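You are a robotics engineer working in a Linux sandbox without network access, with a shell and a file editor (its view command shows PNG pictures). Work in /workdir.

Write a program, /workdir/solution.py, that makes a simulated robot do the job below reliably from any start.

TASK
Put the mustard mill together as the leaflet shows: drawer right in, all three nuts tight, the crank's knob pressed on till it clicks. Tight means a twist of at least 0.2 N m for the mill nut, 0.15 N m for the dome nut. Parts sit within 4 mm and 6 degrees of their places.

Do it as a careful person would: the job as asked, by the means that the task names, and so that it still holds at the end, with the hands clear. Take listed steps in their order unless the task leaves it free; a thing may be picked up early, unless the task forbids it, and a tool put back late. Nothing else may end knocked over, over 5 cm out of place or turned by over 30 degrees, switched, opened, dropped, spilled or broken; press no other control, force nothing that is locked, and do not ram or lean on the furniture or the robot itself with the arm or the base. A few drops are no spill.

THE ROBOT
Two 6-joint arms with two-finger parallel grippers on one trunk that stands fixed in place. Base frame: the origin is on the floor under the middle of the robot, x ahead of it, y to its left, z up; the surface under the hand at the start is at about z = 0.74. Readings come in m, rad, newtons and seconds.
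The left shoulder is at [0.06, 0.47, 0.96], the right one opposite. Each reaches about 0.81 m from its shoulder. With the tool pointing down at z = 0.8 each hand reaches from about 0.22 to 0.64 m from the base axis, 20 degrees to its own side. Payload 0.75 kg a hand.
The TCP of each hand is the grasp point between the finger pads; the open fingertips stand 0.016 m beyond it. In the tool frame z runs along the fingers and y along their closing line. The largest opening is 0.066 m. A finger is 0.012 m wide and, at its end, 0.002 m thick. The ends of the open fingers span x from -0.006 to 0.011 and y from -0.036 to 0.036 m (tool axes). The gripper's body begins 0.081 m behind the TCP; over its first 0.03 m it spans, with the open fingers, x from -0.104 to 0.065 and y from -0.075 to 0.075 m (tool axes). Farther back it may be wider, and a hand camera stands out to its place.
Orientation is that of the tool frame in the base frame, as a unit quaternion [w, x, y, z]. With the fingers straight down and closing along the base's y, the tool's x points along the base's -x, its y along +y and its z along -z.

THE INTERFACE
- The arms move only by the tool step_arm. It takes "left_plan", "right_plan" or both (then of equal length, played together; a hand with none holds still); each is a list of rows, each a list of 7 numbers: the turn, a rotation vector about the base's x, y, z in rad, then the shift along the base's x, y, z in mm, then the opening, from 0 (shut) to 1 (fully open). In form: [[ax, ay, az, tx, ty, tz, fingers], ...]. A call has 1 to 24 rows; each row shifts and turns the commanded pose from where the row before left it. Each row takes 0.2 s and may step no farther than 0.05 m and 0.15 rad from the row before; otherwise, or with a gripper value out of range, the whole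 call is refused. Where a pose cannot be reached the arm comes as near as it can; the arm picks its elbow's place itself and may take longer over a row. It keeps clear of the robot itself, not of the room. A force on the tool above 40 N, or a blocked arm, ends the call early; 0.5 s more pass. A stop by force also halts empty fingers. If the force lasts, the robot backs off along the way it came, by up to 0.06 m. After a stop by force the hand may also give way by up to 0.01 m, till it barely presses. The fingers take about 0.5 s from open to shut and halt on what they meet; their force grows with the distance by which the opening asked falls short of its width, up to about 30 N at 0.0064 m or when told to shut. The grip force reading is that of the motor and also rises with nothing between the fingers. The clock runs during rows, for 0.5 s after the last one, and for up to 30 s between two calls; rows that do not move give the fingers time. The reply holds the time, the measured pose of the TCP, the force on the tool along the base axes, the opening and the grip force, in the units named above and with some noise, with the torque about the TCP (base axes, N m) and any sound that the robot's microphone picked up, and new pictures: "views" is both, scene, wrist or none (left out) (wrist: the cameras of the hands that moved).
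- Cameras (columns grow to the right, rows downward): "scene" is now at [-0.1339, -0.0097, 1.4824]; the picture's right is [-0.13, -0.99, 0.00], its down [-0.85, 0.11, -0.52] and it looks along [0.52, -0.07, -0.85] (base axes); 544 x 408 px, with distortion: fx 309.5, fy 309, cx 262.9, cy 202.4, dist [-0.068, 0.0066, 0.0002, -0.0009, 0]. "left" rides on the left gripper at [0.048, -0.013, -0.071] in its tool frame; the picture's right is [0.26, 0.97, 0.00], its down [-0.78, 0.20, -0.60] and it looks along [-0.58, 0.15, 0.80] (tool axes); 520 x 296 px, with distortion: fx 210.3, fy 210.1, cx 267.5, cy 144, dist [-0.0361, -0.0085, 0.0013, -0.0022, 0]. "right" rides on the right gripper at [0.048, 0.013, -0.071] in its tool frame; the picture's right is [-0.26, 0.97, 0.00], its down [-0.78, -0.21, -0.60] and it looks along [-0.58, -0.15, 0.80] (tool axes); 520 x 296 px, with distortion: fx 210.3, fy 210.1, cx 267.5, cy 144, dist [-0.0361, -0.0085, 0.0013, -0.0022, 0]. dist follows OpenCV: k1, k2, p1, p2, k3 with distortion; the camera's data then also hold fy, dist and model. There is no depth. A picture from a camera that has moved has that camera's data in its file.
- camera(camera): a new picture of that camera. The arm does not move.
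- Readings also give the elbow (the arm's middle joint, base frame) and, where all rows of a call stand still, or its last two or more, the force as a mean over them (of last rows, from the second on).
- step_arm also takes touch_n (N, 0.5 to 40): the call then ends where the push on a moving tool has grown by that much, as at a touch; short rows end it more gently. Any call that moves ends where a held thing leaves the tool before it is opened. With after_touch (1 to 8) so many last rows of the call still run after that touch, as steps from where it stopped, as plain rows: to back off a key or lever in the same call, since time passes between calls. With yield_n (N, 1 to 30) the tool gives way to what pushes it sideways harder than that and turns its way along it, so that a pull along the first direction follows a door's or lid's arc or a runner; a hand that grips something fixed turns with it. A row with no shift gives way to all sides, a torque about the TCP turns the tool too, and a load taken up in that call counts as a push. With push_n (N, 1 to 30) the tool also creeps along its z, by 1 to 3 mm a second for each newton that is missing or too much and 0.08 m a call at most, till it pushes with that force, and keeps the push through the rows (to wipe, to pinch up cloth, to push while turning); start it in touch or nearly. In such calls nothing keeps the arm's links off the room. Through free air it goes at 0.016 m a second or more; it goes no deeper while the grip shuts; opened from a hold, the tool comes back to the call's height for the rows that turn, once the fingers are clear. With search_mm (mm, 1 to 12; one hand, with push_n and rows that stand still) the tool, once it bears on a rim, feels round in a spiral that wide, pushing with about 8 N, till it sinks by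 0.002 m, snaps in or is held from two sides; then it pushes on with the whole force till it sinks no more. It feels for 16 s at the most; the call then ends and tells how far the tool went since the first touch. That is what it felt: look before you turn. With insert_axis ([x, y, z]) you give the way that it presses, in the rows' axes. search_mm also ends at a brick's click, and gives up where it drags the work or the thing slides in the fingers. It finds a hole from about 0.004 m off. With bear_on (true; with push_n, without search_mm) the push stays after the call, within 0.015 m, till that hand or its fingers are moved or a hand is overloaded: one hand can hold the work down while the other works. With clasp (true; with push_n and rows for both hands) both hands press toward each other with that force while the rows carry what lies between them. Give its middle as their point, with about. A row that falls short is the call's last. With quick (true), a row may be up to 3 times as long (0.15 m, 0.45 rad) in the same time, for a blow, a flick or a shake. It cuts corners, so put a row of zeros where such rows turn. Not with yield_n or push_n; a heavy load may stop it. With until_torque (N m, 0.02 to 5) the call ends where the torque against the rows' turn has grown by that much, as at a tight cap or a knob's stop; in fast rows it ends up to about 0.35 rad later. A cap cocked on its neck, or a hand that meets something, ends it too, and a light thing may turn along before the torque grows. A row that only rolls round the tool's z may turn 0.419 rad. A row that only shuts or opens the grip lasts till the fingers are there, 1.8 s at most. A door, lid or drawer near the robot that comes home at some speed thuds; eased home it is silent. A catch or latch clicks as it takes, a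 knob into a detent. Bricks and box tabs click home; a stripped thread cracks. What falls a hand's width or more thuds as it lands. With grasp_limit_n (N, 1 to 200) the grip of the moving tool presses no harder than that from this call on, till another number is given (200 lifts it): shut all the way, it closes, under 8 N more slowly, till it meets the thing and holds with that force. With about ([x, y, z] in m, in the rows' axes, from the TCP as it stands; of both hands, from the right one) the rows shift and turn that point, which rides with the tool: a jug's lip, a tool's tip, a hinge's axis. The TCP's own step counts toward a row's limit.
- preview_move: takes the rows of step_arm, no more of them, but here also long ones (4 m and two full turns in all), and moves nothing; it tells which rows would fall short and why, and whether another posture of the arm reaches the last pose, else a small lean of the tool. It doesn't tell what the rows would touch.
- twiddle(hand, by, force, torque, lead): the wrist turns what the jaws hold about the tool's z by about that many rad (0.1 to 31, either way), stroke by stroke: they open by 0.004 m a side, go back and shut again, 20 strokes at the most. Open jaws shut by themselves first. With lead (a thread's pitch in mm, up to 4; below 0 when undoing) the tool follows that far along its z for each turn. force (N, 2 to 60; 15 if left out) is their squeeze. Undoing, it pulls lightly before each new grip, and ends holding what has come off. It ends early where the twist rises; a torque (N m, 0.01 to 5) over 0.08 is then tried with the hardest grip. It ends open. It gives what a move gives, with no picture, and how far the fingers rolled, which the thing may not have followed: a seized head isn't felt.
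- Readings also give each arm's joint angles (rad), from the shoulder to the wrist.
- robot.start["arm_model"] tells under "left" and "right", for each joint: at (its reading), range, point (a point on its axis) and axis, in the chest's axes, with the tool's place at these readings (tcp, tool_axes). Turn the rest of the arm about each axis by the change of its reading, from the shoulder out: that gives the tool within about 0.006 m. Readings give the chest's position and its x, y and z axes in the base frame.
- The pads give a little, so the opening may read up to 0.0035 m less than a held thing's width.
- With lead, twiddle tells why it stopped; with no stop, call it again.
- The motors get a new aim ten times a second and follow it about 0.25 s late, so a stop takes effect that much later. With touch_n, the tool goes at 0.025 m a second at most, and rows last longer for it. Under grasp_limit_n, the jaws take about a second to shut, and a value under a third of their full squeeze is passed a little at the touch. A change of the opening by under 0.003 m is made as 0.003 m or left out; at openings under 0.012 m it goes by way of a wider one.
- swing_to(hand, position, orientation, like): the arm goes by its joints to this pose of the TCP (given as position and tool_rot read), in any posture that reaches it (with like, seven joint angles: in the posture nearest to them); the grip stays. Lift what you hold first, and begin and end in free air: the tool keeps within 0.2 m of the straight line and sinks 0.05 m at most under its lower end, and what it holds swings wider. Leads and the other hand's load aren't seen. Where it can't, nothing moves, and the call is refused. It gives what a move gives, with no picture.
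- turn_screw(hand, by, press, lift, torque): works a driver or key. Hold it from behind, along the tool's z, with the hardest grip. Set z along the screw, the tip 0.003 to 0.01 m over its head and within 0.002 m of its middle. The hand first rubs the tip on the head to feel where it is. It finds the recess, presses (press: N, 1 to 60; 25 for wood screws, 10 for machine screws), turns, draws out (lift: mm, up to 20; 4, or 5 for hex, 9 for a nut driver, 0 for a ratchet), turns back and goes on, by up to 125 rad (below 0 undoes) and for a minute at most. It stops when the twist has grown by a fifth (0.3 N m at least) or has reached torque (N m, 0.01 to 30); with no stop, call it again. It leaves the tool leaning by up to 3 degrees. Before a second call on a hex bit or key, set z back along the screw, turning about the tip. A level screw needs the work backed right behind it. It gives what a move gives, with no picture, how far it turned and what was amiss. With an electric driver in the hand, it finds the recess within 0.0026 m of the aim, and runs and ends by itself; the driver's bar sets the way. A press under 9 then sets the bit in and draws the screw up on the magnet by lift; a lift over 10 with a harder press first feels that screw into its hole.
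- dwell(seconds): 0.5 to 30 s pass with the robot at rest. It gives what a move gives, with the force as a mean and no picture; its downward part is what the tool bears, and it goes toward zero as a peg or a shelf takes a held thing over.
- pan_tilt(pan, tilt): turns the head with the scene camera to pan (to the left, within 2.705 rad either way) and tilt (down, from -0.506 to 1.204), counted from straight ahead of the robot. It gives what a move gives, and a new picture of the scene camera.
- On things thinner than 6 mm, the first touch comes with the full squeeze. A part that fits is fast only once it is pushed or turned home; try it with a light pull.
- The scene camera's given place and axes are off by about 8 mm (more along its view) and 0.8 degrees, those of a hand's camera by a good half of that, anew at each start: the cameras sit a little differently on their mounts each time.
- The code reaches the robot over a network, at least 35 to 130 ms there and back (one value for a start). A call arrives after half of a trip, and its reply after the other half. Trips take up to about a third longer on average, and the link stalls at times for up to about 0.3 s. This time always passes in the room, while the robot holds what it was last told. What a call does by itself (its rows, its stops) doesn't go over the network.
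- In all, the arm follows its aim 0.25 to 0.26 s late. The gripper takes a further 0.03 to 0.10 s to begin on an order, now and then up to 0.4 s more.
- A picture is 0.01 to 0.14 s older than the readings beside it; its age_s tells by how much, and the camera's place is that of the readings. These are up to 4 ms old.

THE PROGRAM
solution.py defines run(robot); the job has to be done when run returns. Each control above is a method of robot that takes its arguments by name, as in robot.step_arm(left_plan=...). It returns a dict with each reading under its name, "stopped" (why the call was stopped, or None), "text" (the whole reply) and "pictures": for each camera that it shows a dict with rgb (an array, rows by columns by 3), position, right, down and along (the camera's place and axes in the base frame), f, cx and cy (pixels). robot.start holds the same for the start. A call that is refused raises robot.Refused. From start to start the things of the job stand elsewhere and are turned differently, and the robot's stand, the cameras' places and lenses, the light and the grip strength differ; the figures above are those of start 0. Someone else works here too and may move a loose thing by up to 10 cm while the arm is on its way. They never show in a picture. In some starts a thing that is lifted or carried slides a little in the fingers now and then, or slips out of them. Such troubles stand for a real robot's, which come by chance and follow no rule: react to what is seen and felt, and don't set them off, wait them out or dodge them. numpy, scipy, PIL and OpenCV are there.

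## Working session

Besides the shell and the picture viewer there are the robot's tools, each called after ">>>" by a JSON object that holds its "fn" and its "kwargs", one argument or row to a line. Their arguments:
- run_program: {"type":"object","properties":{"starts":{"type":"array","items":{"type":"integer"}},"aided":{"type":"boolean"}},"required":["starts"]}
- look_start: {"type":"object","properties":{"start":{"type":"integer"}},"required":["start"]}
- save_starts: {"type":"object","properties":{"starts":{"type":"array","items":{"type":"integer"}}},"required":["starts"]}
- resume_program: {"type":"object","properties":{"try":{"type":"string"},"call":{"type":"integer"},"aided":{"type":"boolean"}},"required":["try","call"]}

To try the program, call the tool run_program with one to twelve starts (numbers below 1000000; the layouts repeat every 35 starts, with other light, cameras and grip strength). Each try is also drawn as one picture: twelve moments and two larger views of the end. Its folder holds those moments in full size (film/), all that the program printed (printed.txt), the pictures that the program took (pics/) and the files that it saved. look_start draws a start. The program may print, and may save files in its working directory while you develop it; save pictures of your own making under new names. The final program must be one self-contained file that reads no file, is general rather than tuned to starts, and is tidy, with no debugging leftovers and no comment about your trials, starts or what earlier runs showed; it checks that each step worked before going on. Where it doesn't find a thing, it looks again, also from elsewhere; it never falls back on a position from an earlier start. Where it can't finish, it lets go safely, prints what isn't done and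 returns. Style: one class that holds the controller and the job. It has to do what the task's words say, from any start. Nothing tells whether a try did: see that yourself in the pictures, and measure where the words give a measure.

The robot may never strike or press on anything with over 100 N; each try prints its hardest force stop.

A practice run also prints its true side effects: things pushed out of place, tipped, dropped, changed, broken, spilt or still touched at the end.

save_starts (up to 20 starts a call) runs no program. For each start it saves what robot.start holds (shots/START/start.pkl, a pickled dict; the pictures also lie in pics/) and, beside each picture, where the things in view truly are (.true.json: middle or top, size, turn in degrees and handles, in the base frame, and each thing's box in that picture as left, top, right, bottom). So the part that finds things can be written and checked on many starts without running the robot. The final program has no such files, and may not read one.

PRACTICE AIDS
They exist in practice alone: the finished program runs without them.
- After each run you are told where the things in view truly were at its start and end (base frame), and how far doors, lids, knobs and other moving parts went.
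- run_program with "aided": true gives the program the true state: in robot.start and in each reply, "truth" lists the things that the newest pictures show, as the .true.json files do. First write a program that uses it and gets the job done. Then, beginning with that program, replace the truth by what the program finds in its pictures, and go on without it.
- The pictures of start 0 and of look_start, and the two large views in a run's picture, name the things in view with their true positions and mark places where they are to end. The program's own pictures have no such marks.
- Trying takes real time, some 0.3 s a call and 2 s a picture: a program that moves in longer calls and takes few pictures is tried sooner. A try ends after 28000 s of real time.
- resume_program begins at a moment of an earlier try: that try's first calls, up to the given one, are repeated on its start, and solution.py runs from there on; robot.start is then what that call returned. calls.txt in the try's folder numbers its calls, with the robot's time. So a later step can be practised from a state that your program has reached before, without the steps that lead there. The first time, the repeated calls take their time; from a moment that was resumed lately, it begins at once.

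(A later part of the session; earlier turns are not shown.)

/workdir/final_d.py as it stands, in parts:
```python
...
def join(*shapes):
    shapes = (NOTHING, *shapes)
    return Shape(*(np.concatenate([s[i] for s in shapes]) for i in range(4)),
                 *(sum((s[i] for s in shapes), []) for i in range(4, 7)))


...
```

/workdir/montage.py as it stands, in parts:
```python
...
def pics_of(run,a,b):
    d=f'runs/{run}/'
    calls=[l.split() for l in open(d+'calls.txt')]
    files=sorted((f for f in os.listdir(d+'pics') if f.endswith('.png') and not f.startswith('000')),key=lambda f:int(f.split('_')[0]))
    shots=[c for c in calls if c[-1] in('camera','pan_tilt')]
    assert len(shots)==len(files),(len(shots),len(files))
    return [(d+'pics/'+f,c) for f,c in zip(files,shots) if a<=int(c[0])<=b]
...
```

>>> {"fn": "run_program", "kwargs": {
  "starts": [175,176,177,179,180,181,183,187,188,189,201,206]
}}

```text
start 175: the program ran to its end; ended at 2088 s after 1184 calls; force stops 0; side effects: none; picture: runs/058_start175/film.png
truly, at the start (base frame, m): mill drawer middle [0.325, 0.106, 0.766], turned 4.0 degrees; grinding ring middle [0.354, -0.25, 0.761], turned 8.0 degrees; grinding cone middle [0.317, -0.113, 0.809], turned -1.0 degrees; brass hopper middle [0.544, 0.202, 0.773], turned 117.0 degrees; black pillar middle [0.527, -0.206, 0.777], turned -92.0 degrees; black pillar middle [0.629, -0.342, 0.749], turned -90.0 degrees; mill bridge middle [0.46, 0.223, 0.76], turned -90.0 degrees; red crank middle [0.395, 0.255, 0.761], turned -73.0 degrees; mill nut middle [0.466, -0.275, 0.755], turned -166.0 degrees; mill nut middle [0.559, -0.395, 0.755], turned -13.0 degrees; dome nut middle [0.34, -0.351, 0.757], turned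 -31.0 degrees; crank knob middle [0.44, -0.404, 0.761], turned 72.0 degrees; mill work board middle [0.44, -0.067, 0.752], turned -90.0 degrees; mill body middle [0.482, -0.067, 0.821], turned -90.0 degrees
truly, at the end (base frame, m): mill drawer middle [0.487, -0.067, 0.778], turned -90.0 degrees; grinding ring middle [0.511, -0.068, 0.82], turned 71.0 degrees; grinding cone middle [0.511, -0.068, 0.861], turned 15.0 degrees; brass hopper middle [0.512, -0.068, 0.84], turned 54.0 degrees; black pillar middle [0.51, -0.122, 0.844], turned -76.0 degrees; black pillar middle [0.511, -0.014, 0.844], turned 148.0 degrees; mill bridge middle [0.511, -0.068, 0.878], turned -90.0 degrees; red crank middle [0.509, -0.106, 0.914], turned -93.0 degrees; mill nut middle [0.511, -0.122, 0.89], turned 135.0 degrees; mill nut middle [0.511, -0.014, 0.89], turned -65.0 degrees; dome nut middle [0.511, -0.068, 0.921], turned -84.0 degrees; crank knob middle [0.507, -0.146, 0.928], turned -163.0 degrees
Trouble: the left arm stopped in row 5 (left hand): the held thing left the tool; the commanded pose is now the measured one.
The mustard mill is put together.

start 176: the program ran to its end; ended at 1996 s after 1216 calls; force stops 0; side effects: none; picture: runs/058_start176/film.png
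truly, at the start (base frame, m): mill drawer middle [0.414, 0.133, 0.766], turned -90.0 degrees; grinding ring middle [0.367, -0.192, 0.761], turned -166.0 degrees; grinding cone middle [0.38, -0.074, 0.809], turned 6.0 degrees; brass hopper middle [0.575, 0.148, 0.773], turned -90.0 degrees; black pillar middle [0.602, -0.163, 0.777], turned -96.0 degrees; black pillar middle [0.633, -0.122, 0.777], turned -2.0 degrees; mill bridge middle [0.51, 0.273, 0.76], turned -90.0 degrees; red crank middle [0.414, 0.218, 0.761], turned -152.0 degrees; mill nut middle [0.513, -0.134, 0.755], turned -134.0 degrees; mill nut middle [0.47, -0.291, 0.755], turned -19.0 degrees; dome nut middle [0.433, -0.176, 0.757], turned 30.0 degrees; crank knob middle [0.356, -0.273, 0.761], turned 0.0 degrees; mill work board middle [0.49, -0.017, 0.752], turned -90.0 degrees; mill body middle [0.532, -0.017, 0.821], turned -90.0 degrees
truly, at the end (base frame, m): mill drawer middle [0.537, -0.016, 0.778], turned -89.0 degrees; grinding ring middle [0.561, -0.016, 0.82], turned -107.0 degrees; grinding cone middle [0.561, -0.015, 0.86], turned 16.0 degrees; brass hopper middle [0.562, -0.015, 0.84], turned -58.0 degrees; black pillar middle [0.562, -0.069, 0.844], turned -77.0 degrees; black pillar middle [0.56, 0.039, 0.844], turned 13.0 degrees; mill bridge middle [0.561, -0.015, 0.878], turned -89.0 degrees; red crank middle [0.56, -0.053, 0.914], turned -92.0 degrees; mill nut middle [0.56, 0.039, 0.89], turned 167.0 degrees; mill nut middle [0.562, -0.069, 0.89], turned -68.0 degrees; dome nut middle [0.561, -0.015, 0.921], turned -123.0 degrees; crank knob middle [0.558, -0.093, 0.928], turned -154.0 degrees
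Trouble: the knob is not where it was.
The mustard mill is put together.

start 177: the program ran to its end; ended at 2344 s after 1381 calls; force stops 0; side effects: none; picture: runs/058_start177/film.png
truly, at the start (base frame, m): mill drawer middle [0.333, 0.064, 0.766], turned -17.0 degrees; grinding ring middle [0.32, -0.259, 0.761], turned -144.0 degrees; grinding cone middle [0.582, -0.463, 0.809], turned 24.0 degrees; brass hopper middle [0.539, 0.059, 0.773], turned 174.0 degrees; black pillar middle [0.563, -0.4, 0.777], turned -3.0 degrees; black pillar middle [0.689, -0.361, 0.769], turned 140.0 degrees; mill bridge middle [0.46, 0.173, 0.76], turned -90.0 degrees; red crank middle [0.329, 0.183, 0.766], turned 13.0 degrees; mill nut middle [0.486, -0.314, 0.755], turned 44.0 degrees; mill nut middle [0.468, -0.458, 0.755], turned 171.0 degrees; dome nut middle [0.409, -0.344, 0.757], turned -18.0 degrees; crank knob middle [0.349, -0.401, 0.761], turned 75.0 degrees; mill work board middle [0.44, -0.117, 0.752], turned -90.0 degrees; mill body middle [0.482, -0.117, 0.821], turned -90.0 degrees
truly, at the end (base frame, m): mill drawer middle [0.489, -0.119, 0.778], turned -90.0 degrees; grinding ring middle [0.514, -0.119, 0.82], turned -65.0 degrees; grinding cone middle [0.513, -0.118, 0.86], turned -151.0 degrees; brass hopper middle [0.515, -0.119, 0.84], turned 132.0 degrees; black pillar middle [0.513, -0.173, 0.844], turned 132.0 degrees; black pillar middle [0.514, -0.065, 0.844], turned -139.0 degrees; mill bridge middle [0.514, -0.119, 0.878], turned -90.0 degrees; red crank middle [0.514, -0.157, 0.914], turned -90.0 degrees; mill nut middle [0.513, -0.065, 0.89], turned -52.0 degrees; mill nut middle [0.513, -0.173, 0.89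], turned 65.0 degrees; dome nut middle [0.513, -0.118, 0.921], turned 126.0 degrees; crank knob middle [0.514, -0.196, 0.928], turned -138.0 degrees
Trouble: the crank is not where it was.
Trouble: the crank is not where it was.
Trouble: the knob is not where it was put.
The mustard mill is put together.

start 179: the program ran to its end; ended at 1896 s after 1179 calls; force stops 0; side effects: none; picture: runs/058_start179/film.png
truly, at the start (base frame, m): mill drawer middle [0.414, 0.133, 0.766], turned -90.0 degrees; grinding ring middle [0.376, -0.18, 0.761], turned -64.0 degrees; grinding cone middle [0.371, -0.066, 0.809], turned -7.0 degrees; brass hopper middle [0.599, 0.148, 0.773], turned -94.0 degrees; black pillar middle [0.616, -0.249, 0.777], turned -176.0 degrees; black pillar middle [0.6, -0.172, 0.777], turned -165.0 degrees; mill bridge middle [0.51, 0.273, 0.76], turned -90.0 degrees; red crank middle [0.36, 0.263, 0.761], turned -117.0 degrees; mill nut middle [0.51, -0.252, 0.755], turned -90.0 degrees; mill nut middle [0.542, -0.369, 0.755], turned -83.0 degrees; dome nut middle [0.459, -0.244, 0.757], turned -10.0 degrees; crank knob middle [0.373, -0.282, 0.761], turned -84.0 degrees; mill work board middle [0.49, -0.017, 0.752], turned -90.0 degrees; mill body middle [0.532, -0.017, 0.821], turned -90.0 degrees
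truly, at the end (base frame, m): mill drawer middle [0.536, -0.018, 0.778], turned -90.0 degrees; grinding ring middle [0.56, -0.018, 0.82], turned -79.0 degrees; grinding cone middle [0.56, -0.017, 0.86], turned -44.0 degrees; brass hopper middle [0.56, -0.018, 0.84], turned -76.0 degrees; black pillar middle [0.56, -0.072, 0.844], turned -176.0 degrees; black pillar middle [0.561, 0.036, 0.844], turned -76.0 degrees; mill bridge middle [0.56, -0.018, 0.878], turned -90.0 degrees; red crank middle [0.559, -0.055, 0.914], turned -92.0 degrees; mill nut middle [0.561, 0.036, 0.89], turned -170.0 degrees; mill nut middle [0.56, -0.072, 0.89], turned -147.0 degrees; dome nut middle [0.56, -0.017, 0.921], turned -14.0 degrees; crank knob middle [0.558, -0.095, 0.928], turned -150.0 degrees
The mustard mill is put together.

start 180: the program ran to its end; ended at 2010 s after 1223 calls; force stops 0; side effects: none; picture: runs/058_start180/film.png
truly, at the start (base frame, m): mill drawer middle [0.38, 0.111, 0.766], turned 3.0 degrees; grinding ring middle [0.371, -0.078, 0.761], turned 43.0 degrees; grinding cone middle [0.463, -0.194, 0.809], turned -122.0 degrees; brass hopper middle [0.563, 0.133, 0.773], turned 150.0 degrees; black pillar middle [0.599, -0.226, 0.777], turned -117.0 degrees; black pillar middle [0.606, -0.126, 0.777], turned -98.0 degrees; mill bridge middle [0.51, 0.273, 0.76], turned -90.0 degrees; red crank middle [0.399, 0.33, 0.761], turned -179.0 degrees; mill nut middle [0.53, -0.231, 0.755], turned 9.0 degrees; mill nut middle [0.621, -0.334, 0.755], turned -159.0 degrees; dome nut middle [0.466, -0.292, 0.757], turned 107.0 degrees; crank knob middle [0.414, -0.358, 0.761], turned 8.0 degrees; mill work board middle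 [0.49, -0.017, 0.752], turned -90.0 degrees; mill body middle [0.532, -0.017, 0.821], turned -90.0 degrees
truly, at the end (base frame, m): mill drawer middle [0.537, -0.016, 0.778], turned -90.0 degrees; grinding ring middle [0.561, -0.017, 0.82], turned -3.0 degrees; grinding cone middle [0.561, -0.016, 0.86], turned -164.0 degrees; brass hopper middle [0.561, -0.018, 0.84], turned 103.0 degrees; black pillar middle [0.561, -0.07, 0.844], turned -102.0 degrees; black pillar middle [0.561, 0.037, 0.844], turned -5.0 degrees; mill bridge middle [0.561, -0.016, 0.878], turned -90.0 degrees; red crank middle [0.56, -0.055, 0.914], turned -92.0 degrees; mill nut middle [0.561, -0.071, 0.89], turned -52.0 degrees; mill nut middle [0.561, 0.037, 0.89], turned -116.0 degrees; dome nut middle [0.561, -0.016, 0.921], turned -89.0 degrees; crank knob middle [0.559, -0.094, 0.928], turned -152.0 degrees
The mustard mill is put together.

start 181: the program ran to its end; ended at 2247 s after 1351 calls; force stops 0; side effects: none; picture: runs/058_start181/film.png
truly, at the start (base frame, m): mill drawer middle [0.311, 0.04, 0.766], turned 8.0 degrees; grinding ring middle [0.354, -0.272, 0.761], turned -98.0 degrees; grinding cone middle [0.289, -0.094, 0.809], turned -31.0 degrees; brass hopper middle [0.482, 0.105, 0.773], turned -7.0 degrees; black pillar middle [0.579, -0.346, 0.749], turned 90.0 degrees; black pillar middle [0.483, -0.295, 0.777], turned -20.0 degrees; mill bridge middle [0.41, 0.173, 0.76], turned -90.0 degrees; red crank middle [0.325, 0.212, 0.767], turned -86.0 degrees; mill nut middle [0.436, -0.401, 0.755], turned -95.0 degrees; mill nut middle [0.433, -0.462, 0.755], turned -128.0 degrees; dome nut middle [0.36, -0.387, 0.757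], turned -148.0 degrees; crank knob middle [0.289, -0.416, 0.761], turned 35.0 degrees; mill body middle [0.432, -0.117, 0.821], turned -90.0 degrees; mill work board middle [0.39, -0.117, 0.752], turned -90.0 degrees; mustard mill leaflet middle [0.703, -0.048, 0.873], turned -80.0 degrees
truly, at the end (base frame, m): mill drawer middle [0.436, -0.115, 0.778], turned -90.0 degrees; grinding ring middle [0.461, -0.117, 0.82], turned -74.0 degrees; grinding cone middle [0.461, -0.115, 0.86], turned 134.0 degrees; brass hopper middle [0.461, -0.117, 0.84], turned -78.0 degrees; black pillar middle [0.461, -0.062, 0.844], turned 74.0 degrees; black pillar middle [0.461, -0.17, 0.844], turned 9.0 degrees; mill bridge middle [0.461, -0.116, 0.878], turned -91.0 degrees; red crank middle [0.458, -0.154, 0.914], turned -94.0 degrees; mill nut middle [0.461, -0.062, 0.89], turned 135.0 degrees; mill nut middle [0.461, -0.17, 0.89], turned -83.0 degrees; dome nut middle [0.461, -0.115, 0.921], turned 51.0 degrees; crank knob middle [0.456, -0.193, 0.928], turned -110.0 degrees; steel tray middle [0.46, 0.655, 0.751], turned -90.0 degrees
Trouble: the right arm stopped in row 7 (right hand): the held thing left the tool; the commanded pose is now the measured one.
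The mustard mill is put together.

start 183: the program ran to its end; ended at 1936 s after 1158 calls; force stops 0; side effects: none; picture: runs/058_start183/film.png
truly, at the start (base frame, m): mill drawer middle [0.414, 0.133, 0.766], turned -90.0 degrees; grinding ring middle [0.374, -0.082, 0.761], turned 99.0 degrees; grinding cone middle [0.441, -0.307, 0.809], turned -81.0 degrees; brass hopper middle [0.594, 0.197, 0.773], turned 169.0 degrees; black pillar middle [0.597, -0.29, 0.777], turned -102.0 degrees; black pillar middle [0.617, -0.135, 0.777], turned -1.0 degrees; mill bridge middle [0.51, 0.273, 0.76], turned -90.0 degrees; red crank middle [0.411, 0.315, 0.766], turned -33.0 degrees; mill nut middle [0.486, -0.137, 0.755], turned -36.0 degrees; mill nut middle [0.498, -0.297, 0.755], turned 147.0 degrees; dome nut middle [0.378, -0.266, 0.757], turned 154.0 degrees; crank knob middle [0.47, -0.364, 0.761], turned 60.0 degrees; mill work board middle [0.49, -0.017, 0.752], turned -90.0 degrees; mill body middle [0.532, -0.017, 0.821], turned -90.0 degrees
truly, at the end (base frame, m): mill drawer middle [0.536, -0.017, 0.778], turned -90.0 degrees; grinding ring middle [0.561, -0.017, 0.82], turned 50.0 degrees; grinding cone middle [0.561, -0.016, 0.86], turned 76.0 degrees; brass hopper middle [0.561, -0.016, 0.84], turned 109.0 degrees; black pillar middle [0.56, -0.07, 0.844], turned -87.0 degrees; black pillar middle [0.561, 0.037, 0.844], turned 28.0 degrees; mill bridge middle [0.561, -0.016, 0.878], turned -90.0 degrees; red crank middle [0.56, -0.055, 0.914], turned -91.0 degrees; mill nut middle [0.561, 0.037, 0.89], turned -147.0 degrees; mill nut middle [0.56, -0.071, 0.89], turned -143.0 degrees; dome nut middle [0.561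, -0.016, 0.921], turned -160.0 degrees; crank knob middle [0.559, -0.094, 0.928], turned -123.0 degrees
The mustard mill is put together.

start 187: the program ran to its end; ended at 2032 s after 1146 calls; force stops 0; side effects: none; picture: runs/058_start187/film.png
truly, at the start (base frame, m): mill drawer middle [0.353, 0.046, 0.766], turned -58.0 degrees; grinding ring middle [0.335, -0.237, 0.761], turned 12.0 degrees; grinding cone middle [0.303, -0.057, 0.809], turned -73.0 degrees; brass hopper middle [0.553, 0.114, 0.773], turned 172.0 degrees; black pillar middle [0.538, -0.284, 0.777], turned 18.0 degrees; black pillar middle [0.543, -0.322, 0.777], turned 176.0 degrees; mill bridge middle [0.46, 0.173, 0.76], turned -90.0 degrees; red crank middle [0.37, 0.209, 0.767], turned 119.0 degrees; mill nut middle [0.452, -0.39, 0.755], turned 127.0 degrees; mill nut middle [0.471, -0.455, 0.755], turned 120.0 degrees; dome nut middle [0.411, -0.314, 0.757], turned -109.0 degrees; crank knob middle [0.34, -0.444, 0.761], turned -33.0 degrees; mill body middle [0.482, -0.117, 0.821], turned -90.0 degrees; mill work board middle [0.44, -0.117, 0.752], turned -90.0 degrees; mustard mill leaflet middle [0.731, -0.149, 0.873], turned -92.0 degrees
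truly, at the end (base frame, m): mill drawer middle [0.486, -0.116, 0.778], turned -90.0 degrees; grinding ring middle [0.51, -0.116, 0.82], turned 60.0 degrees; grinding cone middle [0.511, -0.116, 0.86], turned 23.0 degrees; brass hopper middle [0.51, -0.116, 0.84], turned 114.0 degrees; black pillar middle [0.51, -0.062, 0.844], turned 88.0 degrees; black pillar middle [0.51, -0.171, 0.844], turned -170.0 degrees; mill bridge middle [0.511, -0.116, 0.878], turned -90.0 degrees; red crank middle [0.51, -0.154, 0.914], turned -91.0 degrees; mill nut middle [0.51, -0.063, 0.89], turned -19.0 degrees; mill nut middle [0.51, -0.171, 0.89], turned -151.0 degrees; dome nut middle [0.511, -0.116, 0.921], turned 128.0 degrees; crank knob middle [0.51, -0.194, 0.928], turned -165.0 degrees
The mustard mill is put together.

start 188: the program ran to its end; ended at 2045 s after 1173 calls; force stops 0; side effects: none; picture: runs/058_start188/film.png
truly, at the start (base frame, m): mill drawer middle [0.364, 0.083, 0.766], turned -90.0 degrees; grinding ring middle [0.327, -0.148, 0.761], turned 88.0 degrees; grinding cone middle [0.487, -0.189, 0.809], turned 148.0 degrees; brass hopper middle [0.545, 0.192, 0.773], turned -102.0 degrees; black pillar middle [0.561, -0.204, 0.777], turned 44.0 degrees; black pillar middle [0.699, -0.278, 0.769], turned -80.0 degrees; mill bridge middle [0.46, 0.223, 0.76], turned -90.0 degrees; red crank middle [0.331, 0.197, 0.766], turned 16.0 degrees; mill nut middle [0.407, -0.292, 0.755], turned -168.0 degrees; mill nut middle [0.46, -0.362, 0.755], turned -90.0 degrees; dome nut middle [0.292, -0.339, 0.757], turned 115.0 degrees; crank knob middle [0.352, -0.385, 0.761], turned -6.0 degrees; mill body middle [0.482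, -0.067, 0.821], turned -90.0 degrees; mill work board middle [0.44, -0.067, 0.752], turned -90.0 degrees
truly, at the end (base frame, m): mill drawer middle [0.486, -0.066, 0.778], turned -90.0 degrees; grinding ring middle [0.511, -0.067, 0.82], turned -46.0 degrees; grinding cone middle [0.51, -0.066, 0.86], turned -44.0 degrees; brass hopper middle [0.512, -0.067, 0.84], turned -176.0 degrees; black pillar middle [0.51, -0.121, 0.844], turned 74.0 degrees; black pillar middle [0.511, -0.012, 0.844], turned 41.0 degrees; mill bridge middle [0.51, -0.067, 0.878], turned -91.0 degrees; red crank middle [0.509, -0.105, 0.914], turned -91.0 degrees; mill nut middle [0.51, -0.121, 0.89], turned -82.0 degrees; mill nut middle [0.51, -0.013, 0.89], turned -7.0 degrees; dome nut middle [0.51, -0.066, 0.921], turned 115.0 degrees; crank knob middle [0.508, -0.144, 0.928], turned -107.0 degrees
The mustard mill is put together.

start 189: the program ran to its end; ended at 2052 s after 1283 calls; force stops 0; side effects: none; picture: runs/058_start189/film.png
truly, at the start (base frame, m): mill drawer middle [0.397, 0.151, 0.766], turned 80.0 degrees; grinding ring middle [0.431, -0.172, 0.761], turned -36.0 degrees; grinding cone middle [0.471, -0.26, 0.809], turned 38.0 degrees; brass hopper middle [0.577, 0.287, 0.773], turned -180.0 degrees; black pillar middle [0.563, -0.165, 0.777], turned -93.0 degrees; black pillar middle [0.636, -0.254, 0.777], turned -120.0 degrees; mill bridge middle [0.51, 0.273, 0.76], turned -90.0 degrees; red crank middle [0.463, 0.277, 0.761], turned -96.0 degrees; mill nut middle [0.542, -0.249, 0.755], turned 115.0 degrees; mill nut middle [0.527, -0.298, 0.755], turned 8.0 degrees; dome nut middle [0.346, -0.238, 0.757], turned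 -87.0 degrees; crank knob middle [0.403, -0.271, 0.761], turned -65.0 degrees; mill work board middle [0.49, -0.017, 0.752], turned -90.0 degrees; mill body middle [0.532, -0.017, 0.821], turned -90.0 degrees
truly, at the end (base frame, m): mill drawer middle [0.536, -0.016, 0.778], turned -90.0 degrees; grinding ring middle [0.561, -0.017, 0.82], turned 14.0 degrees; grinding cone middle [0.56, -0.017, 0.86], turned 74.0 degrees; brass hopper middle [0.562, -0.016, 0.84], turned 97.0 degrees; black pillar middle [0.56, -0.071, 0.844], turned -77.0 degrees; black pillar middle [0.561, 0.037, 0.844], turned -91.0 degrees; mill bridge middle [0.56, -0.017, 0.878], turned -90.0 degrees; red crank middle [0.558, -0.055, 0.914], turned -94.0 degrees; mill nut middle [0.561, 0.037, 0.89], turned 57.0 degrees; mill nut middle [0.56, -0.071, 0.89], turned -52.0 degrees; dome nut middle [0.56, -0.017, 0.921], turned 175.0 degrees; crank knob middle [0.556, -0.095, 0.928], turned -133.0 degrees
Trouble: the mill nut 2 is not where it was.
The mustard mill is put together.

start 201: the program ran to its end; ended at 2247 s after 1350 calls; force stops 0; side effects: none; picture: runs/058_start201/film.png
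truly, at the start (base frame, m): mill drawer middle [0.404, 0.096, 0.766], turned -163.0 degrees; grinding ring middle [0.536, -0.349, 0.761], turned -84.0 degrees; grinding cone middle [0.453, -0.393, 0.809], turned -13.0 degrees; brass hopper middle [0.599, 0.227, 0.773], turned 68.0 degrees; black pillar middle [0.638, -0.176, 0.777], turned -85.0 degrees; black pillar middle [0.599, -0.215, 0.777], turned -152.0 degrees; mill bridge middle [0.51, 0.223, 0.76], turned -90.0 degrees; red crank middle [0.43, 0.275, 0.761], turned 170.0 degrees; mill nut middle [0.489, -0.28, 0.755], turned -67.0 degrees; mill nut middle [0.535, -0.418, 0.755], turned -16.0 degrees; dome nut middle [0.433, -0.246, 0.757], turned -163.0 degrees; crank knob middle [0.35, -0.385, 0.761], turned -70.0 degrees; mill work board middle [0.49, -0.067, 0.752], turned -90.0 degrees; mill body middle [0.532, -0.067, 0.821], turned -90.0 degrees
truly, at the end (base frame, m): mill drawer middle [0.537, -0.067, 0.778], turned -90.0 degrees; grinding ring middle [0.561, -0.066, 0.82], turned -11.0 degrees; grinding cone middle [0.561, -0.066, 0.86], turned -45.0 degrees; brass hopper middle [0.562, -0.066, 0.84], turned -23.0 degrees; black pillar middle [0.56, -0.013, 0.844], turned -60.0 degrees; black pillar middle [0.561, -0.121, 0.844], turned -135.0 degrees; mill bridge middle [0.56, -0.067, 0.878], turned -90.0 degrees; red crank middle [0.559, -0.105, 0.914], turned -93.0 degrees; mill nut middle [0.561, -0.013, 0.89], turned -167.0 degrees; mill nut middle [0.561, -0.121, 0.89], turned 24.0 degrees; dome nut middle [0.561, -0.067, 0.921], turned -148.0 degrees; crank knob middle [0.557, -0.144, 0.928], turned -138.0 degrees
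Trouble: the mill nut 2 is not on its thread.
The mustard mill is put together.

start 206: the program ran to its end; ended at 2372 s after 1307 calls; force stops 0; side effects: none; picture: runs/058_start206/film.png
truly, at the start (base frame, m): mill drawer middle [0.348, -0.005, 0.766], turned 12.0 degrees; grinding ring middle [0.405, -0.328, 0.761], turned -179.0 degrees; grinding cone middle [0.307, -0.255, 0.809], turned 11.0 degrees; brass hopper middle [0.525, -0.002, 0.773], turned -90.0 degrees; black pillar middle [0.571, -0.472, 0.777], turned -14.0 degrees; black pillar middle [0.55, -0.325, 0.777], turned 135.0 degrees; mill bridge middle [0.46, 0.123, 0.76], turned -90.0 degrees; red crank middle [0.369, 0.167, 0.766], turned 75.0 degrees; mill nut middle [0.484, -0.327, 0.755], turned -88.0 degrees; mill nut middle [0.408, -0.435, 0.755], turned -114.0 degrees; dome nut middle [0.322, -0.412, 0.757], turned -1.0 degrees; crank knob middle [0.359, -0.497, 0.761], turned -83.0 degrees; mill body middle [0.482, -0.167, 0.821], turned -90.0 degrees; mill work board middle [0.44, -0.167, 0.752], turned -90.0 degrees
truly, at the end (base frame, m): mill drawer middle [0.485, -0.166, 0.778], turned -90.0 degrees; grinding ring middle [0.509, -0.167, 0.82], turned 31.0 degrees; grinding cone middle [0.509, -0.166, 0.86], turned 76.0 degrees; brass hopper middle [0.509, -0.167, 0.84], turned -119.0 degrees; black pillar middle [0.509, -0.113, 0.844], turned 43.0 degrees; black pillar middle [0.508, -0.221, 0.844], turned 151.0 degrees; mill bridge middle [0.509, -0.167, 0.878], turned -90.0 degrees; red crank middle [0.508, -0.205, 0.914], turned -91.0 degrees; mill nut middle [0.509, -0.113, 0.89], turned 117.0 degrees; mill nut middle [0.509, -0.221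, 0.89], turned -167.0 degrees; dome nut middle [0.509, -0.166, 0.921], turned -55.0 degrees; crank knob middle [0.508, -0.244, 0.928], turned -135.0 degrees; steel tray middle [0.51, 0.605, 0.751], turned -90.0 degrees
Trouble: the right arm stopped in row 5 (right hand): the held thing left the tool; the commanded pose is now the measured one.
Trouble: the dome nut is not where it was.
Trouble: the dome nut does not get tight.
The mustard mill is put together.
```

```bash
cd /workdir; cp -r src old/src_v17; for k in 175 177 181 201 206; do echo "$k: $(grep dwell runs/058_start$k/calls.txt | tr '\n' ';')"; done; cat montage.py; grep -h POINTED runs/04[89]*/log.txt runs/056*/log.txt | cut -c1-130 | head -40
```

```text
175: 330 658.6 s dwell;1179 2079.8 s dwell;
177: 1264 2145.7 s dwell;1276 2171.8 s dwell;1347 2280.9 s dwell;1376 2336.3 s dwell;
181: 374 706.0 s dwell;1343 2233.6 s dwell;
201: 464 865.5 s dwell;1342 2233.2 s dwell;
206: 366 685.5 s dwell;824 1489.3 s dwell;964 1740.0 s dwell;1302 2364.9 s dwell;
import json,cv2,numpy as np,sys,os
# montage.py RUN first_call last_call : the program's pictures between two calls
def pics_of(run,a,b):
    d=f'runs/{run}/'
    calls=[l.split() for l in open(d+'calls.txt')]
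    files=sorted((f for f in os.listdir(d+'pics') if f.endswith('.png') and not f.startswith('000')),key=lambda f:int(f.split('_')[0]))
    shots=[c for c in calls if c[-1] in('camera','pan_tilt')]
    assert len(shots)==len(files),(len(shots),len(files))
    return [(d+'pics/'+f,c) for f,c in zip(files,shots) if a<=int(c[0])<=b]
ims=[]
for spec in sys.argv[1:]:
    run,a,b=spec.split(':')
    for f,c in pics_of(run,int(a),int(b)):
        im=cv2.resize(cv2.imread(f),(390,222)); cv2.putText(im,f'{run[-3:]} {c[0]} {c[1]}s {f.split("_")[-1][:-4]}',(4,14),0,0.5,(0,255,255),1); ims.append(im)
while len(ims)%4: ims.append(0*ims[0])
cv2.imwrite('pics/m.png',np.vstack([np.hstack(ims[i:i+4]) for i in range(0,len(ims),4)]))
[1163 2107s] POINTED crank: true [ -1. -39. 166.] yaw -92.0 tilt 0 | believed [ -1.4 -39.6 166.4] tilt 0.4 yaw -93
[1224 2197s] POINTED crank: true [ -1. -39. 166.] yaw -91.0 tilt 0 | believed [ -1.6 -38.7 166.5] tilt 0.8 yaw -92
[1284 2174s] POINTED crank: true [  0. -40. 166.] yaw -91.0 tilt 0 | believed [ -0.9 -39.  166.7] tilt 0.5 yaw -91
[1333 2250s] POINTED crank: true [ -1. -38. 166.] yaw -92.0 tilt 0 | believed [ -2.2 -38.9 167.2] tilt 0.1 yaw -92
[1310 2201s] POINTED crank: true [  0. -39. 166.] yaw -91.0 tilt 0 | believed [ -0.3 -37.6 166.5] tilt 0.2 yaw -91
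[1360 2277s] POINTED crank: true [  0. -37. 166.] yaw -91.0 tilt 0 | believed [ -0.1 -38.1 167.3] tilt 1.0 yaw -91
[1230 2106s] POINTED crank: true [ -1. -39. 166.] yaw -92.0 tilt 0 | believed [ -1.2 -38.9 166.2] tilt 0.5 yaw -91
[1275 2180s] POINTED crank: true [ -1. -37. 166.] yaw -92.0 tilt 0 | believed [ -1.9 -39.1 166.6] tilt 0.8 yaw -93
[1082 1939s] POINTED crank: true [  5. -30. 166.] yaw -86.0 tilt 0 | believed [  3.6 -30.3 166.4] tilt 0.5 yaw -85
[1132 2016s] POINTED crank: true [  6. -29. 166.] yaw -86.0 tilt 0 | believed [  3.3 -29.9 166.9] tilt 1.1 yaw -87
[1358 2149s] POINTED crank: true [  0. -40. 166.] yaw -92.0 tilt 0 | believed [ -1.1 -39.7 166.6] tilt 0.1 yaw -92
[1404 2221s] POINTED crank: true [  0. -39. 166.] yaw -91.0 tilt 0 | believed [ -2.  -39.3 166.7] tilt 0.5 yaw -92
[1257 2062s] POINTED crank: true [ -1. -38. 166.] yaw -92.0 tilt 0 | believed [ -0.3 -37.7 166.2] tilt 1.2 yaw -92
[1309 2136s] POINTED crank: true [  0. -37. 166.] yaw -92.0 tilt 0 | believed [ -0.3 -38.3 167.2] tilt 1.0 yaw -92
[1111 1938s] POINTED crank: true [ -1. -39. 166.] yaw -91.0 tilt 0 | believed [ -1.4 -38.4 166.3] tilt 0.7 yaw -91
[1183 2075s] POINTED crank: true [ -1. -38. 166.] yaw -91.0 tilt 0 | believed [ -2.8 -37.8 166.6] tilt 0.2 yaw -93
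[1419 2320s] POINTED crank: true [ -1. -39. 166.] yaw -92.0 tilt 0 | believed [ -0.8 -38.4 166.8] tilt 0.6 yaw -92
[1466 2392s] POINTED crank: true [ -1. -38. 166.] yaw -93.0 tilt 0 | believed [ -1.5 -38.6 166.6] tilt 0.7 yaw -92
[1164 2019s] POINTED crank: true [ -1. -39. 166.] yaw -91.0 tilt 0 | believed [ -0.6 -39.3 166.6] tilt 0.4 yaw -91
[1215 2100s] POINTED crank: true [ -1. -38. 166.] yaw -92.0 tilt 0 | believed [ -2.1 -39.2 167. ] tilt 0.9 yaw -92
[1507 2358s] POINTED crank: true [  2. -35. 166.] yaw -89.0 tilt 0 | believed [  2.4 -34.  166.6] tilt 1.2 yaw -89
[1554 2425s] POINTED crank: true [  3. -34. 166.] yaw -88.0 tilt 0 | believed [  2.5 -34.3 166.6] tilt 1.3 yaw -88
[924 2362s] POINTED None
[970 2433s] POINTED None
```

View /workdir/runs/058_start206/film.png

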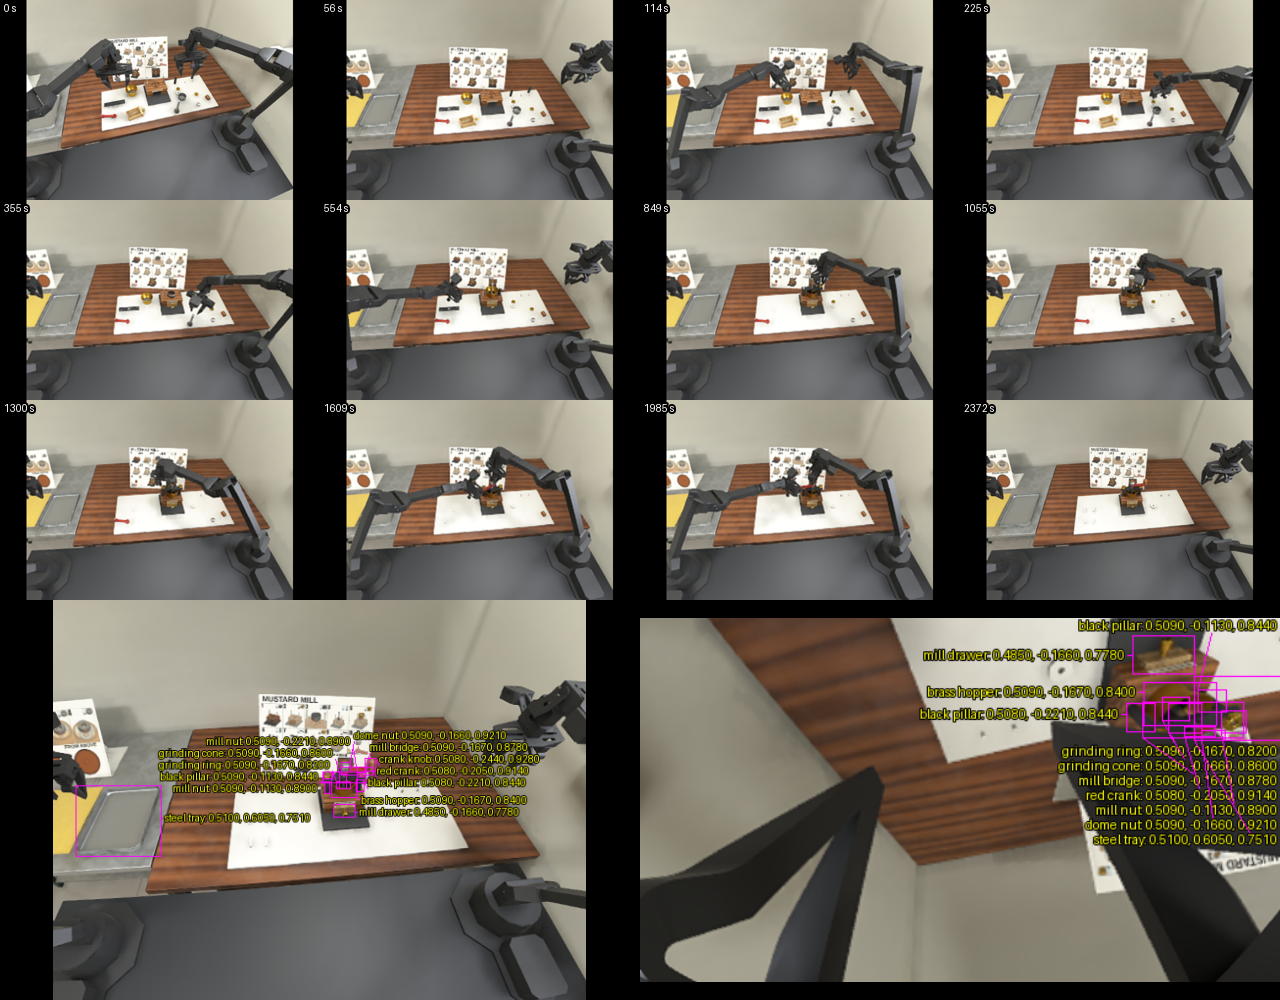

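```bash
cd /workdir && python3 montage.py 058_start177:1255:1296 058_start177:1338:1366 058_start201:452:480 && python3 -c "
import cv2; print(cv2.imread('pics/m.png').shape)"; sed -n 1255,1300p runs/058_start177/calls.txt | awk '{printf "%s %s; ",$1,$4}'
```

```text
(1110, 1560, 3)
1255 step_arm; 1256 step_arm; 1257 step_arm; 1258 step_arm; 1259 step_arm; 1260 camera; 1261 step_arm; 1262 step_arm; 1263 camera; 1264 dwell; 1265 step_arm; 1266 step_arm; 1267 swing_to; 1268 step_arm; 1269 step_arm; 1270 swing_to; 1271 swing_to; 1272 swing_to; 1273 step_arm; 1274 step_arm; 1275 camera; 1276 dwell; 1277 swing_to; 1278 step_arm; 1279 step_arm; 1280 swing_to; 1281 swing_to; 1282 swing_to; 1283 step_arm; 1284 step_arm; 1285 camera; 1286 step_arm; 1287 step_arm; 1288 step_arm; 1289 camera; 1290 step_arm; 1291 step_arm; 1292 step_arm; 1293 step_arm; 1294 camera; 1295 step_arm; 1296 step_arm; 1297 camera; 1298 step_arm; 1299 camera; 1300 step_arm; 
```

View /workdir/pics/m.png

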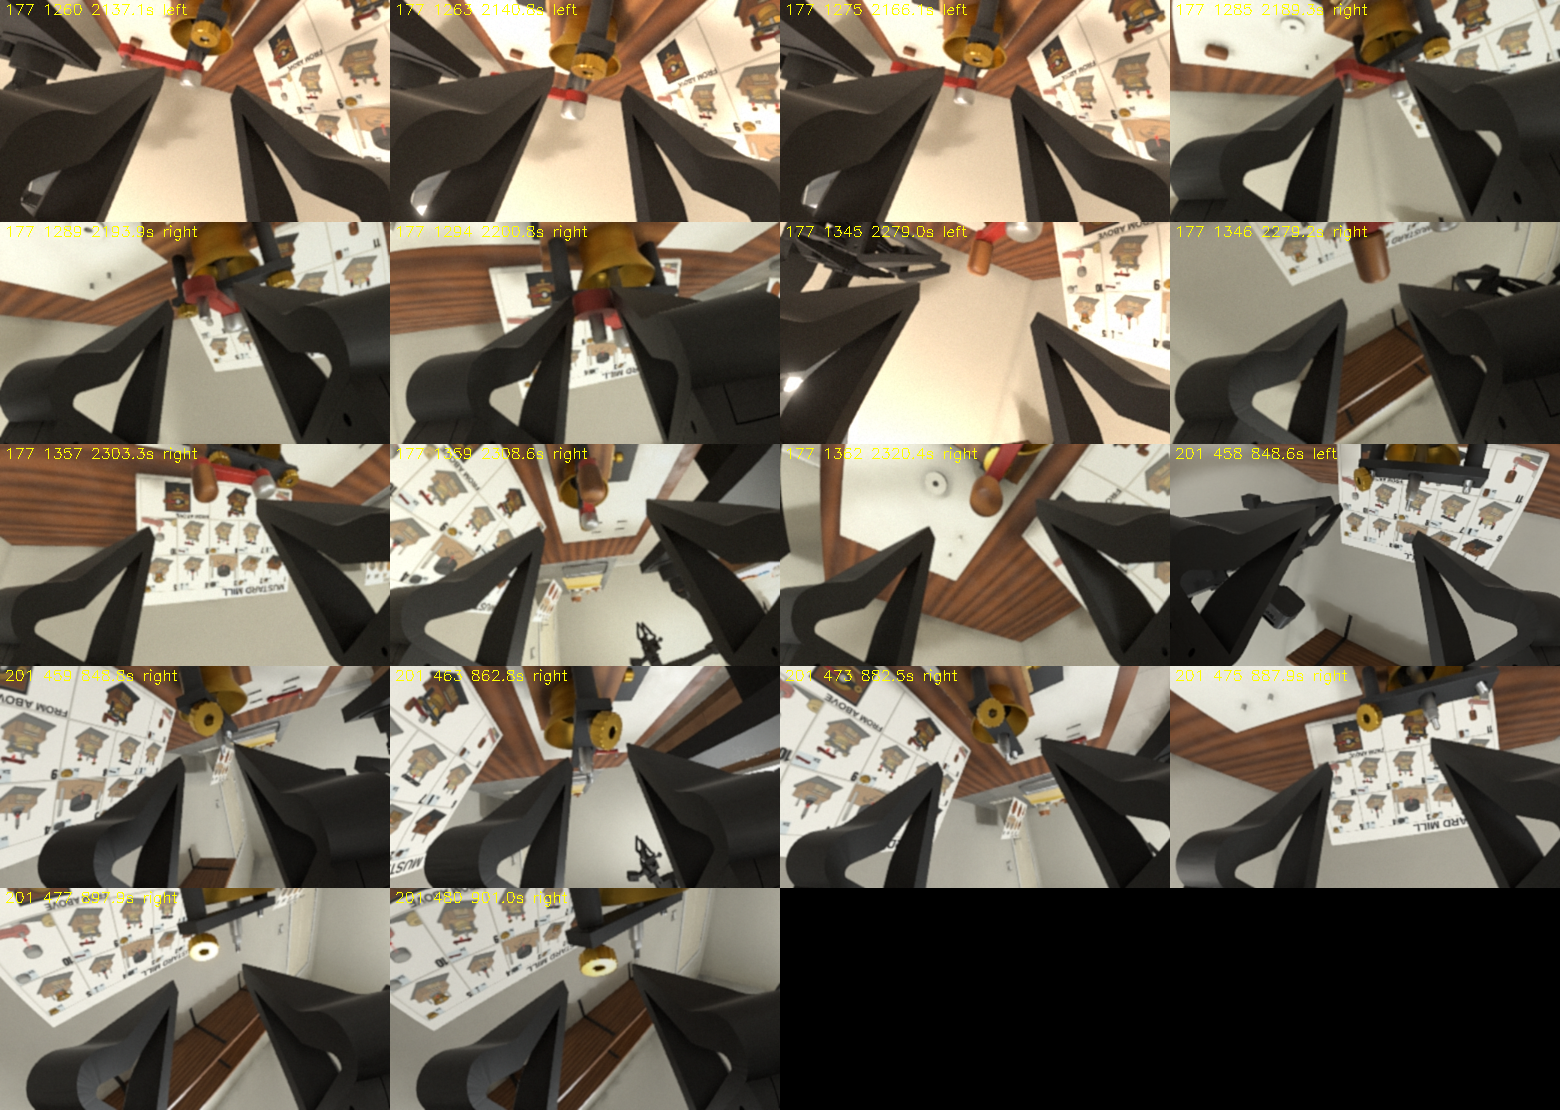

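```bash
cd /workdir && python3 montage.py 058_start177:1150:1261 && python3 -c "
import cv2; print(cv2.imread('pics/m.png').shape)"; sed -n 1150,1260p runs/058_start177/calls.txt | awk '{printf "%s", ($4=="camera")?" C"$1" ":"."}'
```

```text
(1332, 1560, 3)
. C1151 . C1153 ... C1157 . C1159 .... C1164 . C1166 .... C1171 . C1173 .......... C1184 . C1186 .......... C1197 . C1199 .......... C1210 . C1212 ........... C1224 . C1226 ....... C1234 . C1236 ..... C1242 . C1244 ....... C1252 ....... C1260 
```

View /workdir/pics/m.png

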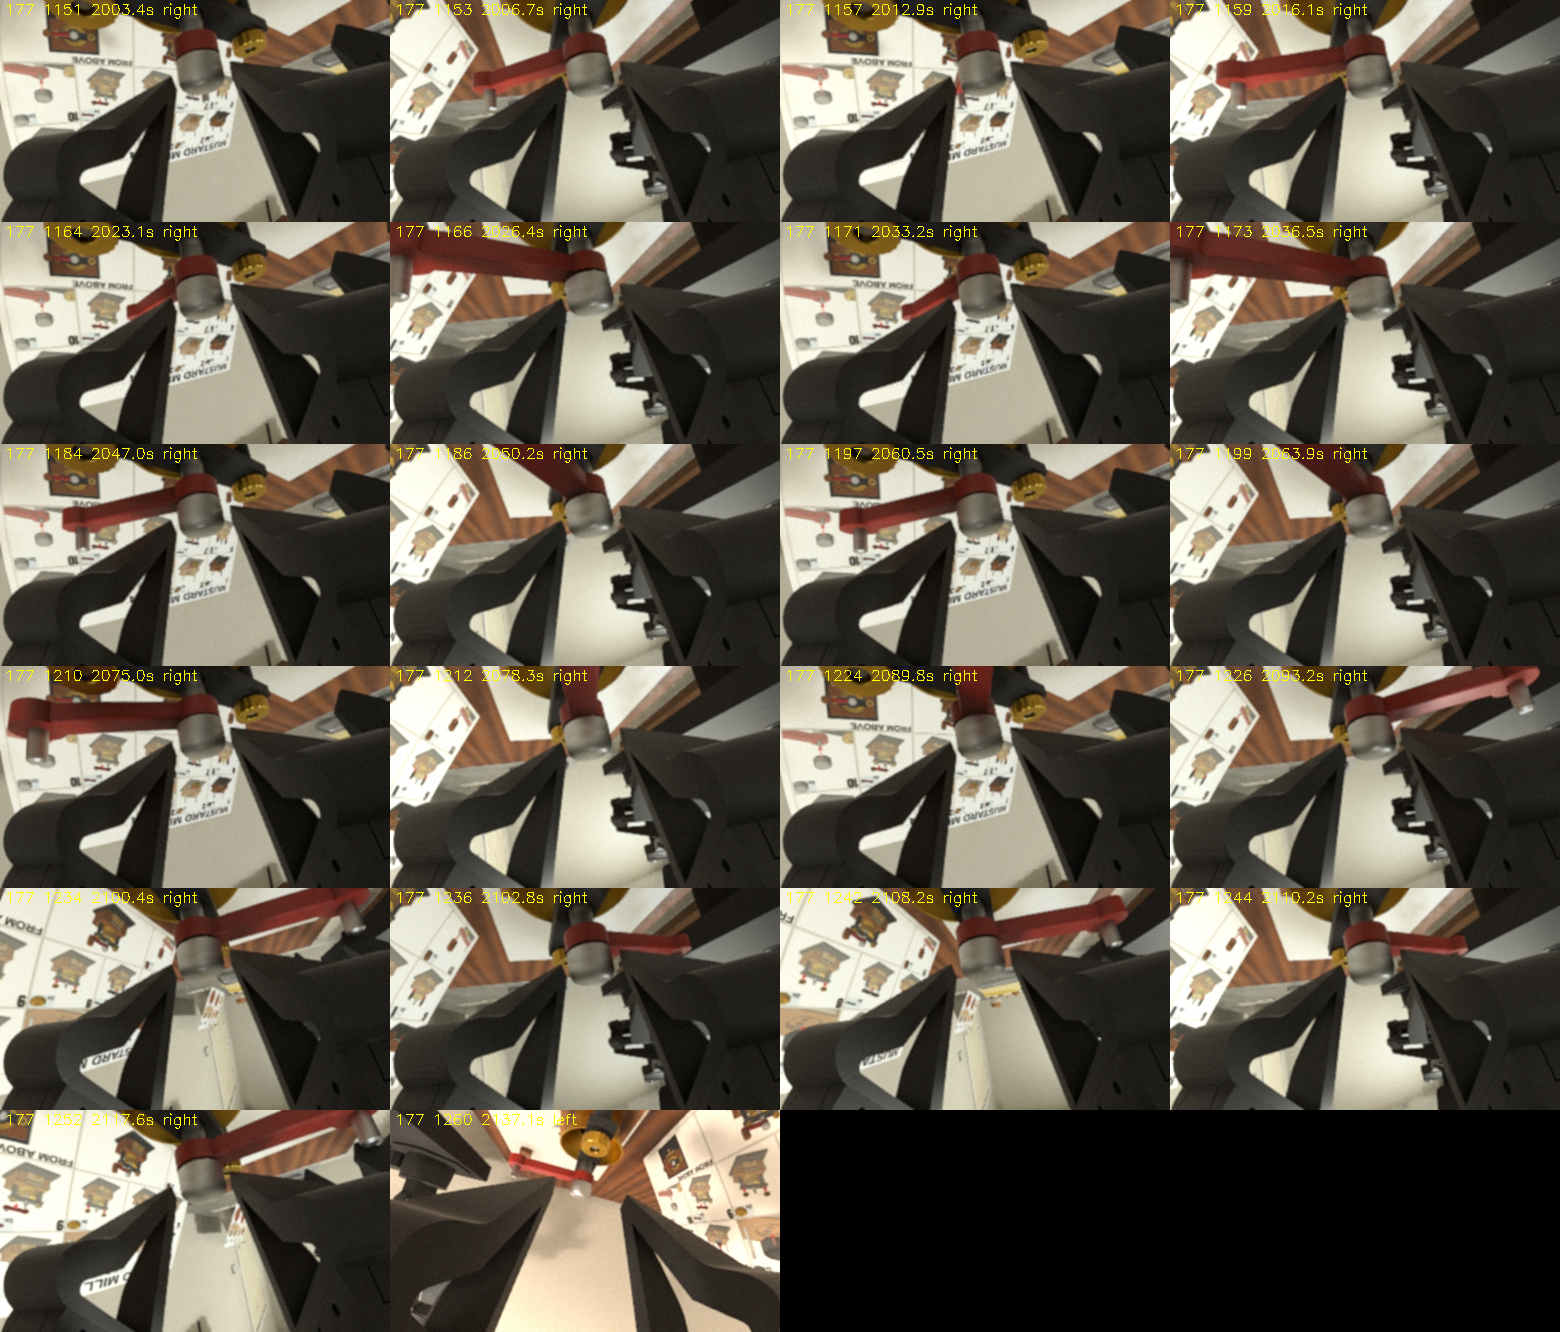

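```bash
cd /workdir && python3 - <<'EOF'
import sys; sys.argv=['x']; src=open('montage.py').read().split('ims=[]')[0]; exec(src)
for k in (175,176,177,179,180,181,183,187,188,189,201,206):
    p=pics_of(f'058_start{k}',700,1400)
    print(k,''.join((f' {c[0]}L' if 'left' in f else '.') for f,c in p))
EOF
```

```text
175  702L 704L 708L 710L 714L 716L 720L 722L 726L 728L 734L 736L 751L 753L 765L 767L 775L 777L 789L 794L 796L 804L. 810L 811L. 817L. 826L.... 846L.. 850L 857L. 862L 864L 868L..................................................... 1069L 1072L 1076L 1079L............... 1143L.. 1147L 1155L...
176  703L 705L 709L 711L 715L 717L 721L 723L 729L 731L 745L 747L 763L 765L 778L 780L 791L 793L 802L 806L 809L 816L 819L 824L 826L 828L 836L. 841L 842L. 848L. 858L.... 876L.. 880L 887L. 892L 894L 901L..................................................... 1109L 1111L 1117L 1120L.............. 1176L.. 1180L 1190L...
177 ................................. 855L 857L 862L 865L 870L... 890L.. 894L. 900L 908L.... 930L.. 934L 941L. 945L 949L 956L......................................................................... 1260L 1263L 1275L........... 1331L.. 1335L 1345L.....
179  711L 713L 729L 731L 738L 740L 749L 753L 756L 761L. 767L 768L. 774L. 784L.... 804L.. 808L 815L. 821L 824L 828L....................................................................... 1102L 1104L 1108L 1111L....... 1142L.. 1146L 1154L...
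180  700L 704L 706L 711L 713L 717L 719L 723L 725L 729L 731L 745L 747L 759L 761L 770L 772L 784L 789L 792L 797L. 801L 802L. 808L. 818L.... 839L.. 843L 850L. 856L 859L 865L..................................................................... 1137L 1141L 1150L 1153L....... 1187L.. 1191L 1199L...
181 ......................... 933L 935L 940L 943L 948L... 966L.. 970L. 976L 984L.... 1003L.. 1007L 1014L. 1018L 1021L 1027L................................................. 1222L 1226L 1231L 1234L........... 1294L.. 1298L 1306L.......
183  704L 706L 718L 720L 727L 729L 741L 747L 749L 755L. 761L 762L. 768L. 777L.... 796L.. 800L 807L. 812L 815L 820L..................................................................... 1078L 1080L 1084L 1087L....... 1117L.. 1121L 1129L...
187 ................... 797L 799L 807L 809L 814L... 832L.. 836L. 842L 849L.... 867L.. 871L 878L. 883L 888L 893L................................... 1046L 1050L 1057L 1060L........... 1109L.. 1113L 1121L...
188  704L 706L 711L 713L 720L 722L 728L 730L 735L 737L 741L 743L 758L 760L 773L 775L 781L 783L 793L 798L 800L 808L. 814L 815L. 821L. 836L.... 853L.. 857L 864L. 868L 871L 875L....................................... 1068L 1070L 1077L 1080L............... 1138L.. 1142L 1150L...
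189  702L 704L 709L 711L 715L 717L 722L 724L 728L 730L 734L 736L 752L 754L 767L 769L 776L 778L 789L 794L 798L 804L. 810L 811L. 817L. 827L.... 845L.. 849L 856L. 860L 862L 866L............................................................................... 1194L 1197L 1204L 1207L....... 1243L.. 1247L 1256L...
201  701L 710L 714L 716L 722L 724L 730L 732L 736L 738L 742L 744L 748L 750L 754L 756L 760L 762L 766L 768L 772L 774L 778L 780L 784L 786L 790L 792L 796L 798L 802L 804L 808L 810L 814L 816L 820L 822L 827L 829L 834L 836L 840L 842L 846L 848L 852L 854L 858L 860L 864L 866L 870L 872L 883L 885L 896L 898L 909L 911L 917L 919L 928L 932L 934L 940L 943L 948L... 966L.. 970L. 976L 984L.... 1005L.. 1009L 1016L. 1022L 1024L 1028L............................................................... 1255L 1258L 1264L 1267L....... 1296L.. 1300L 1310L.......
206 ...................... 801L.. 805L. 811L 818L......... 857L.. 861L 868L. 872L 878L 884L..................... 984L 987L 993L............................................................................ 1269L.. 1273L 1281L...
```

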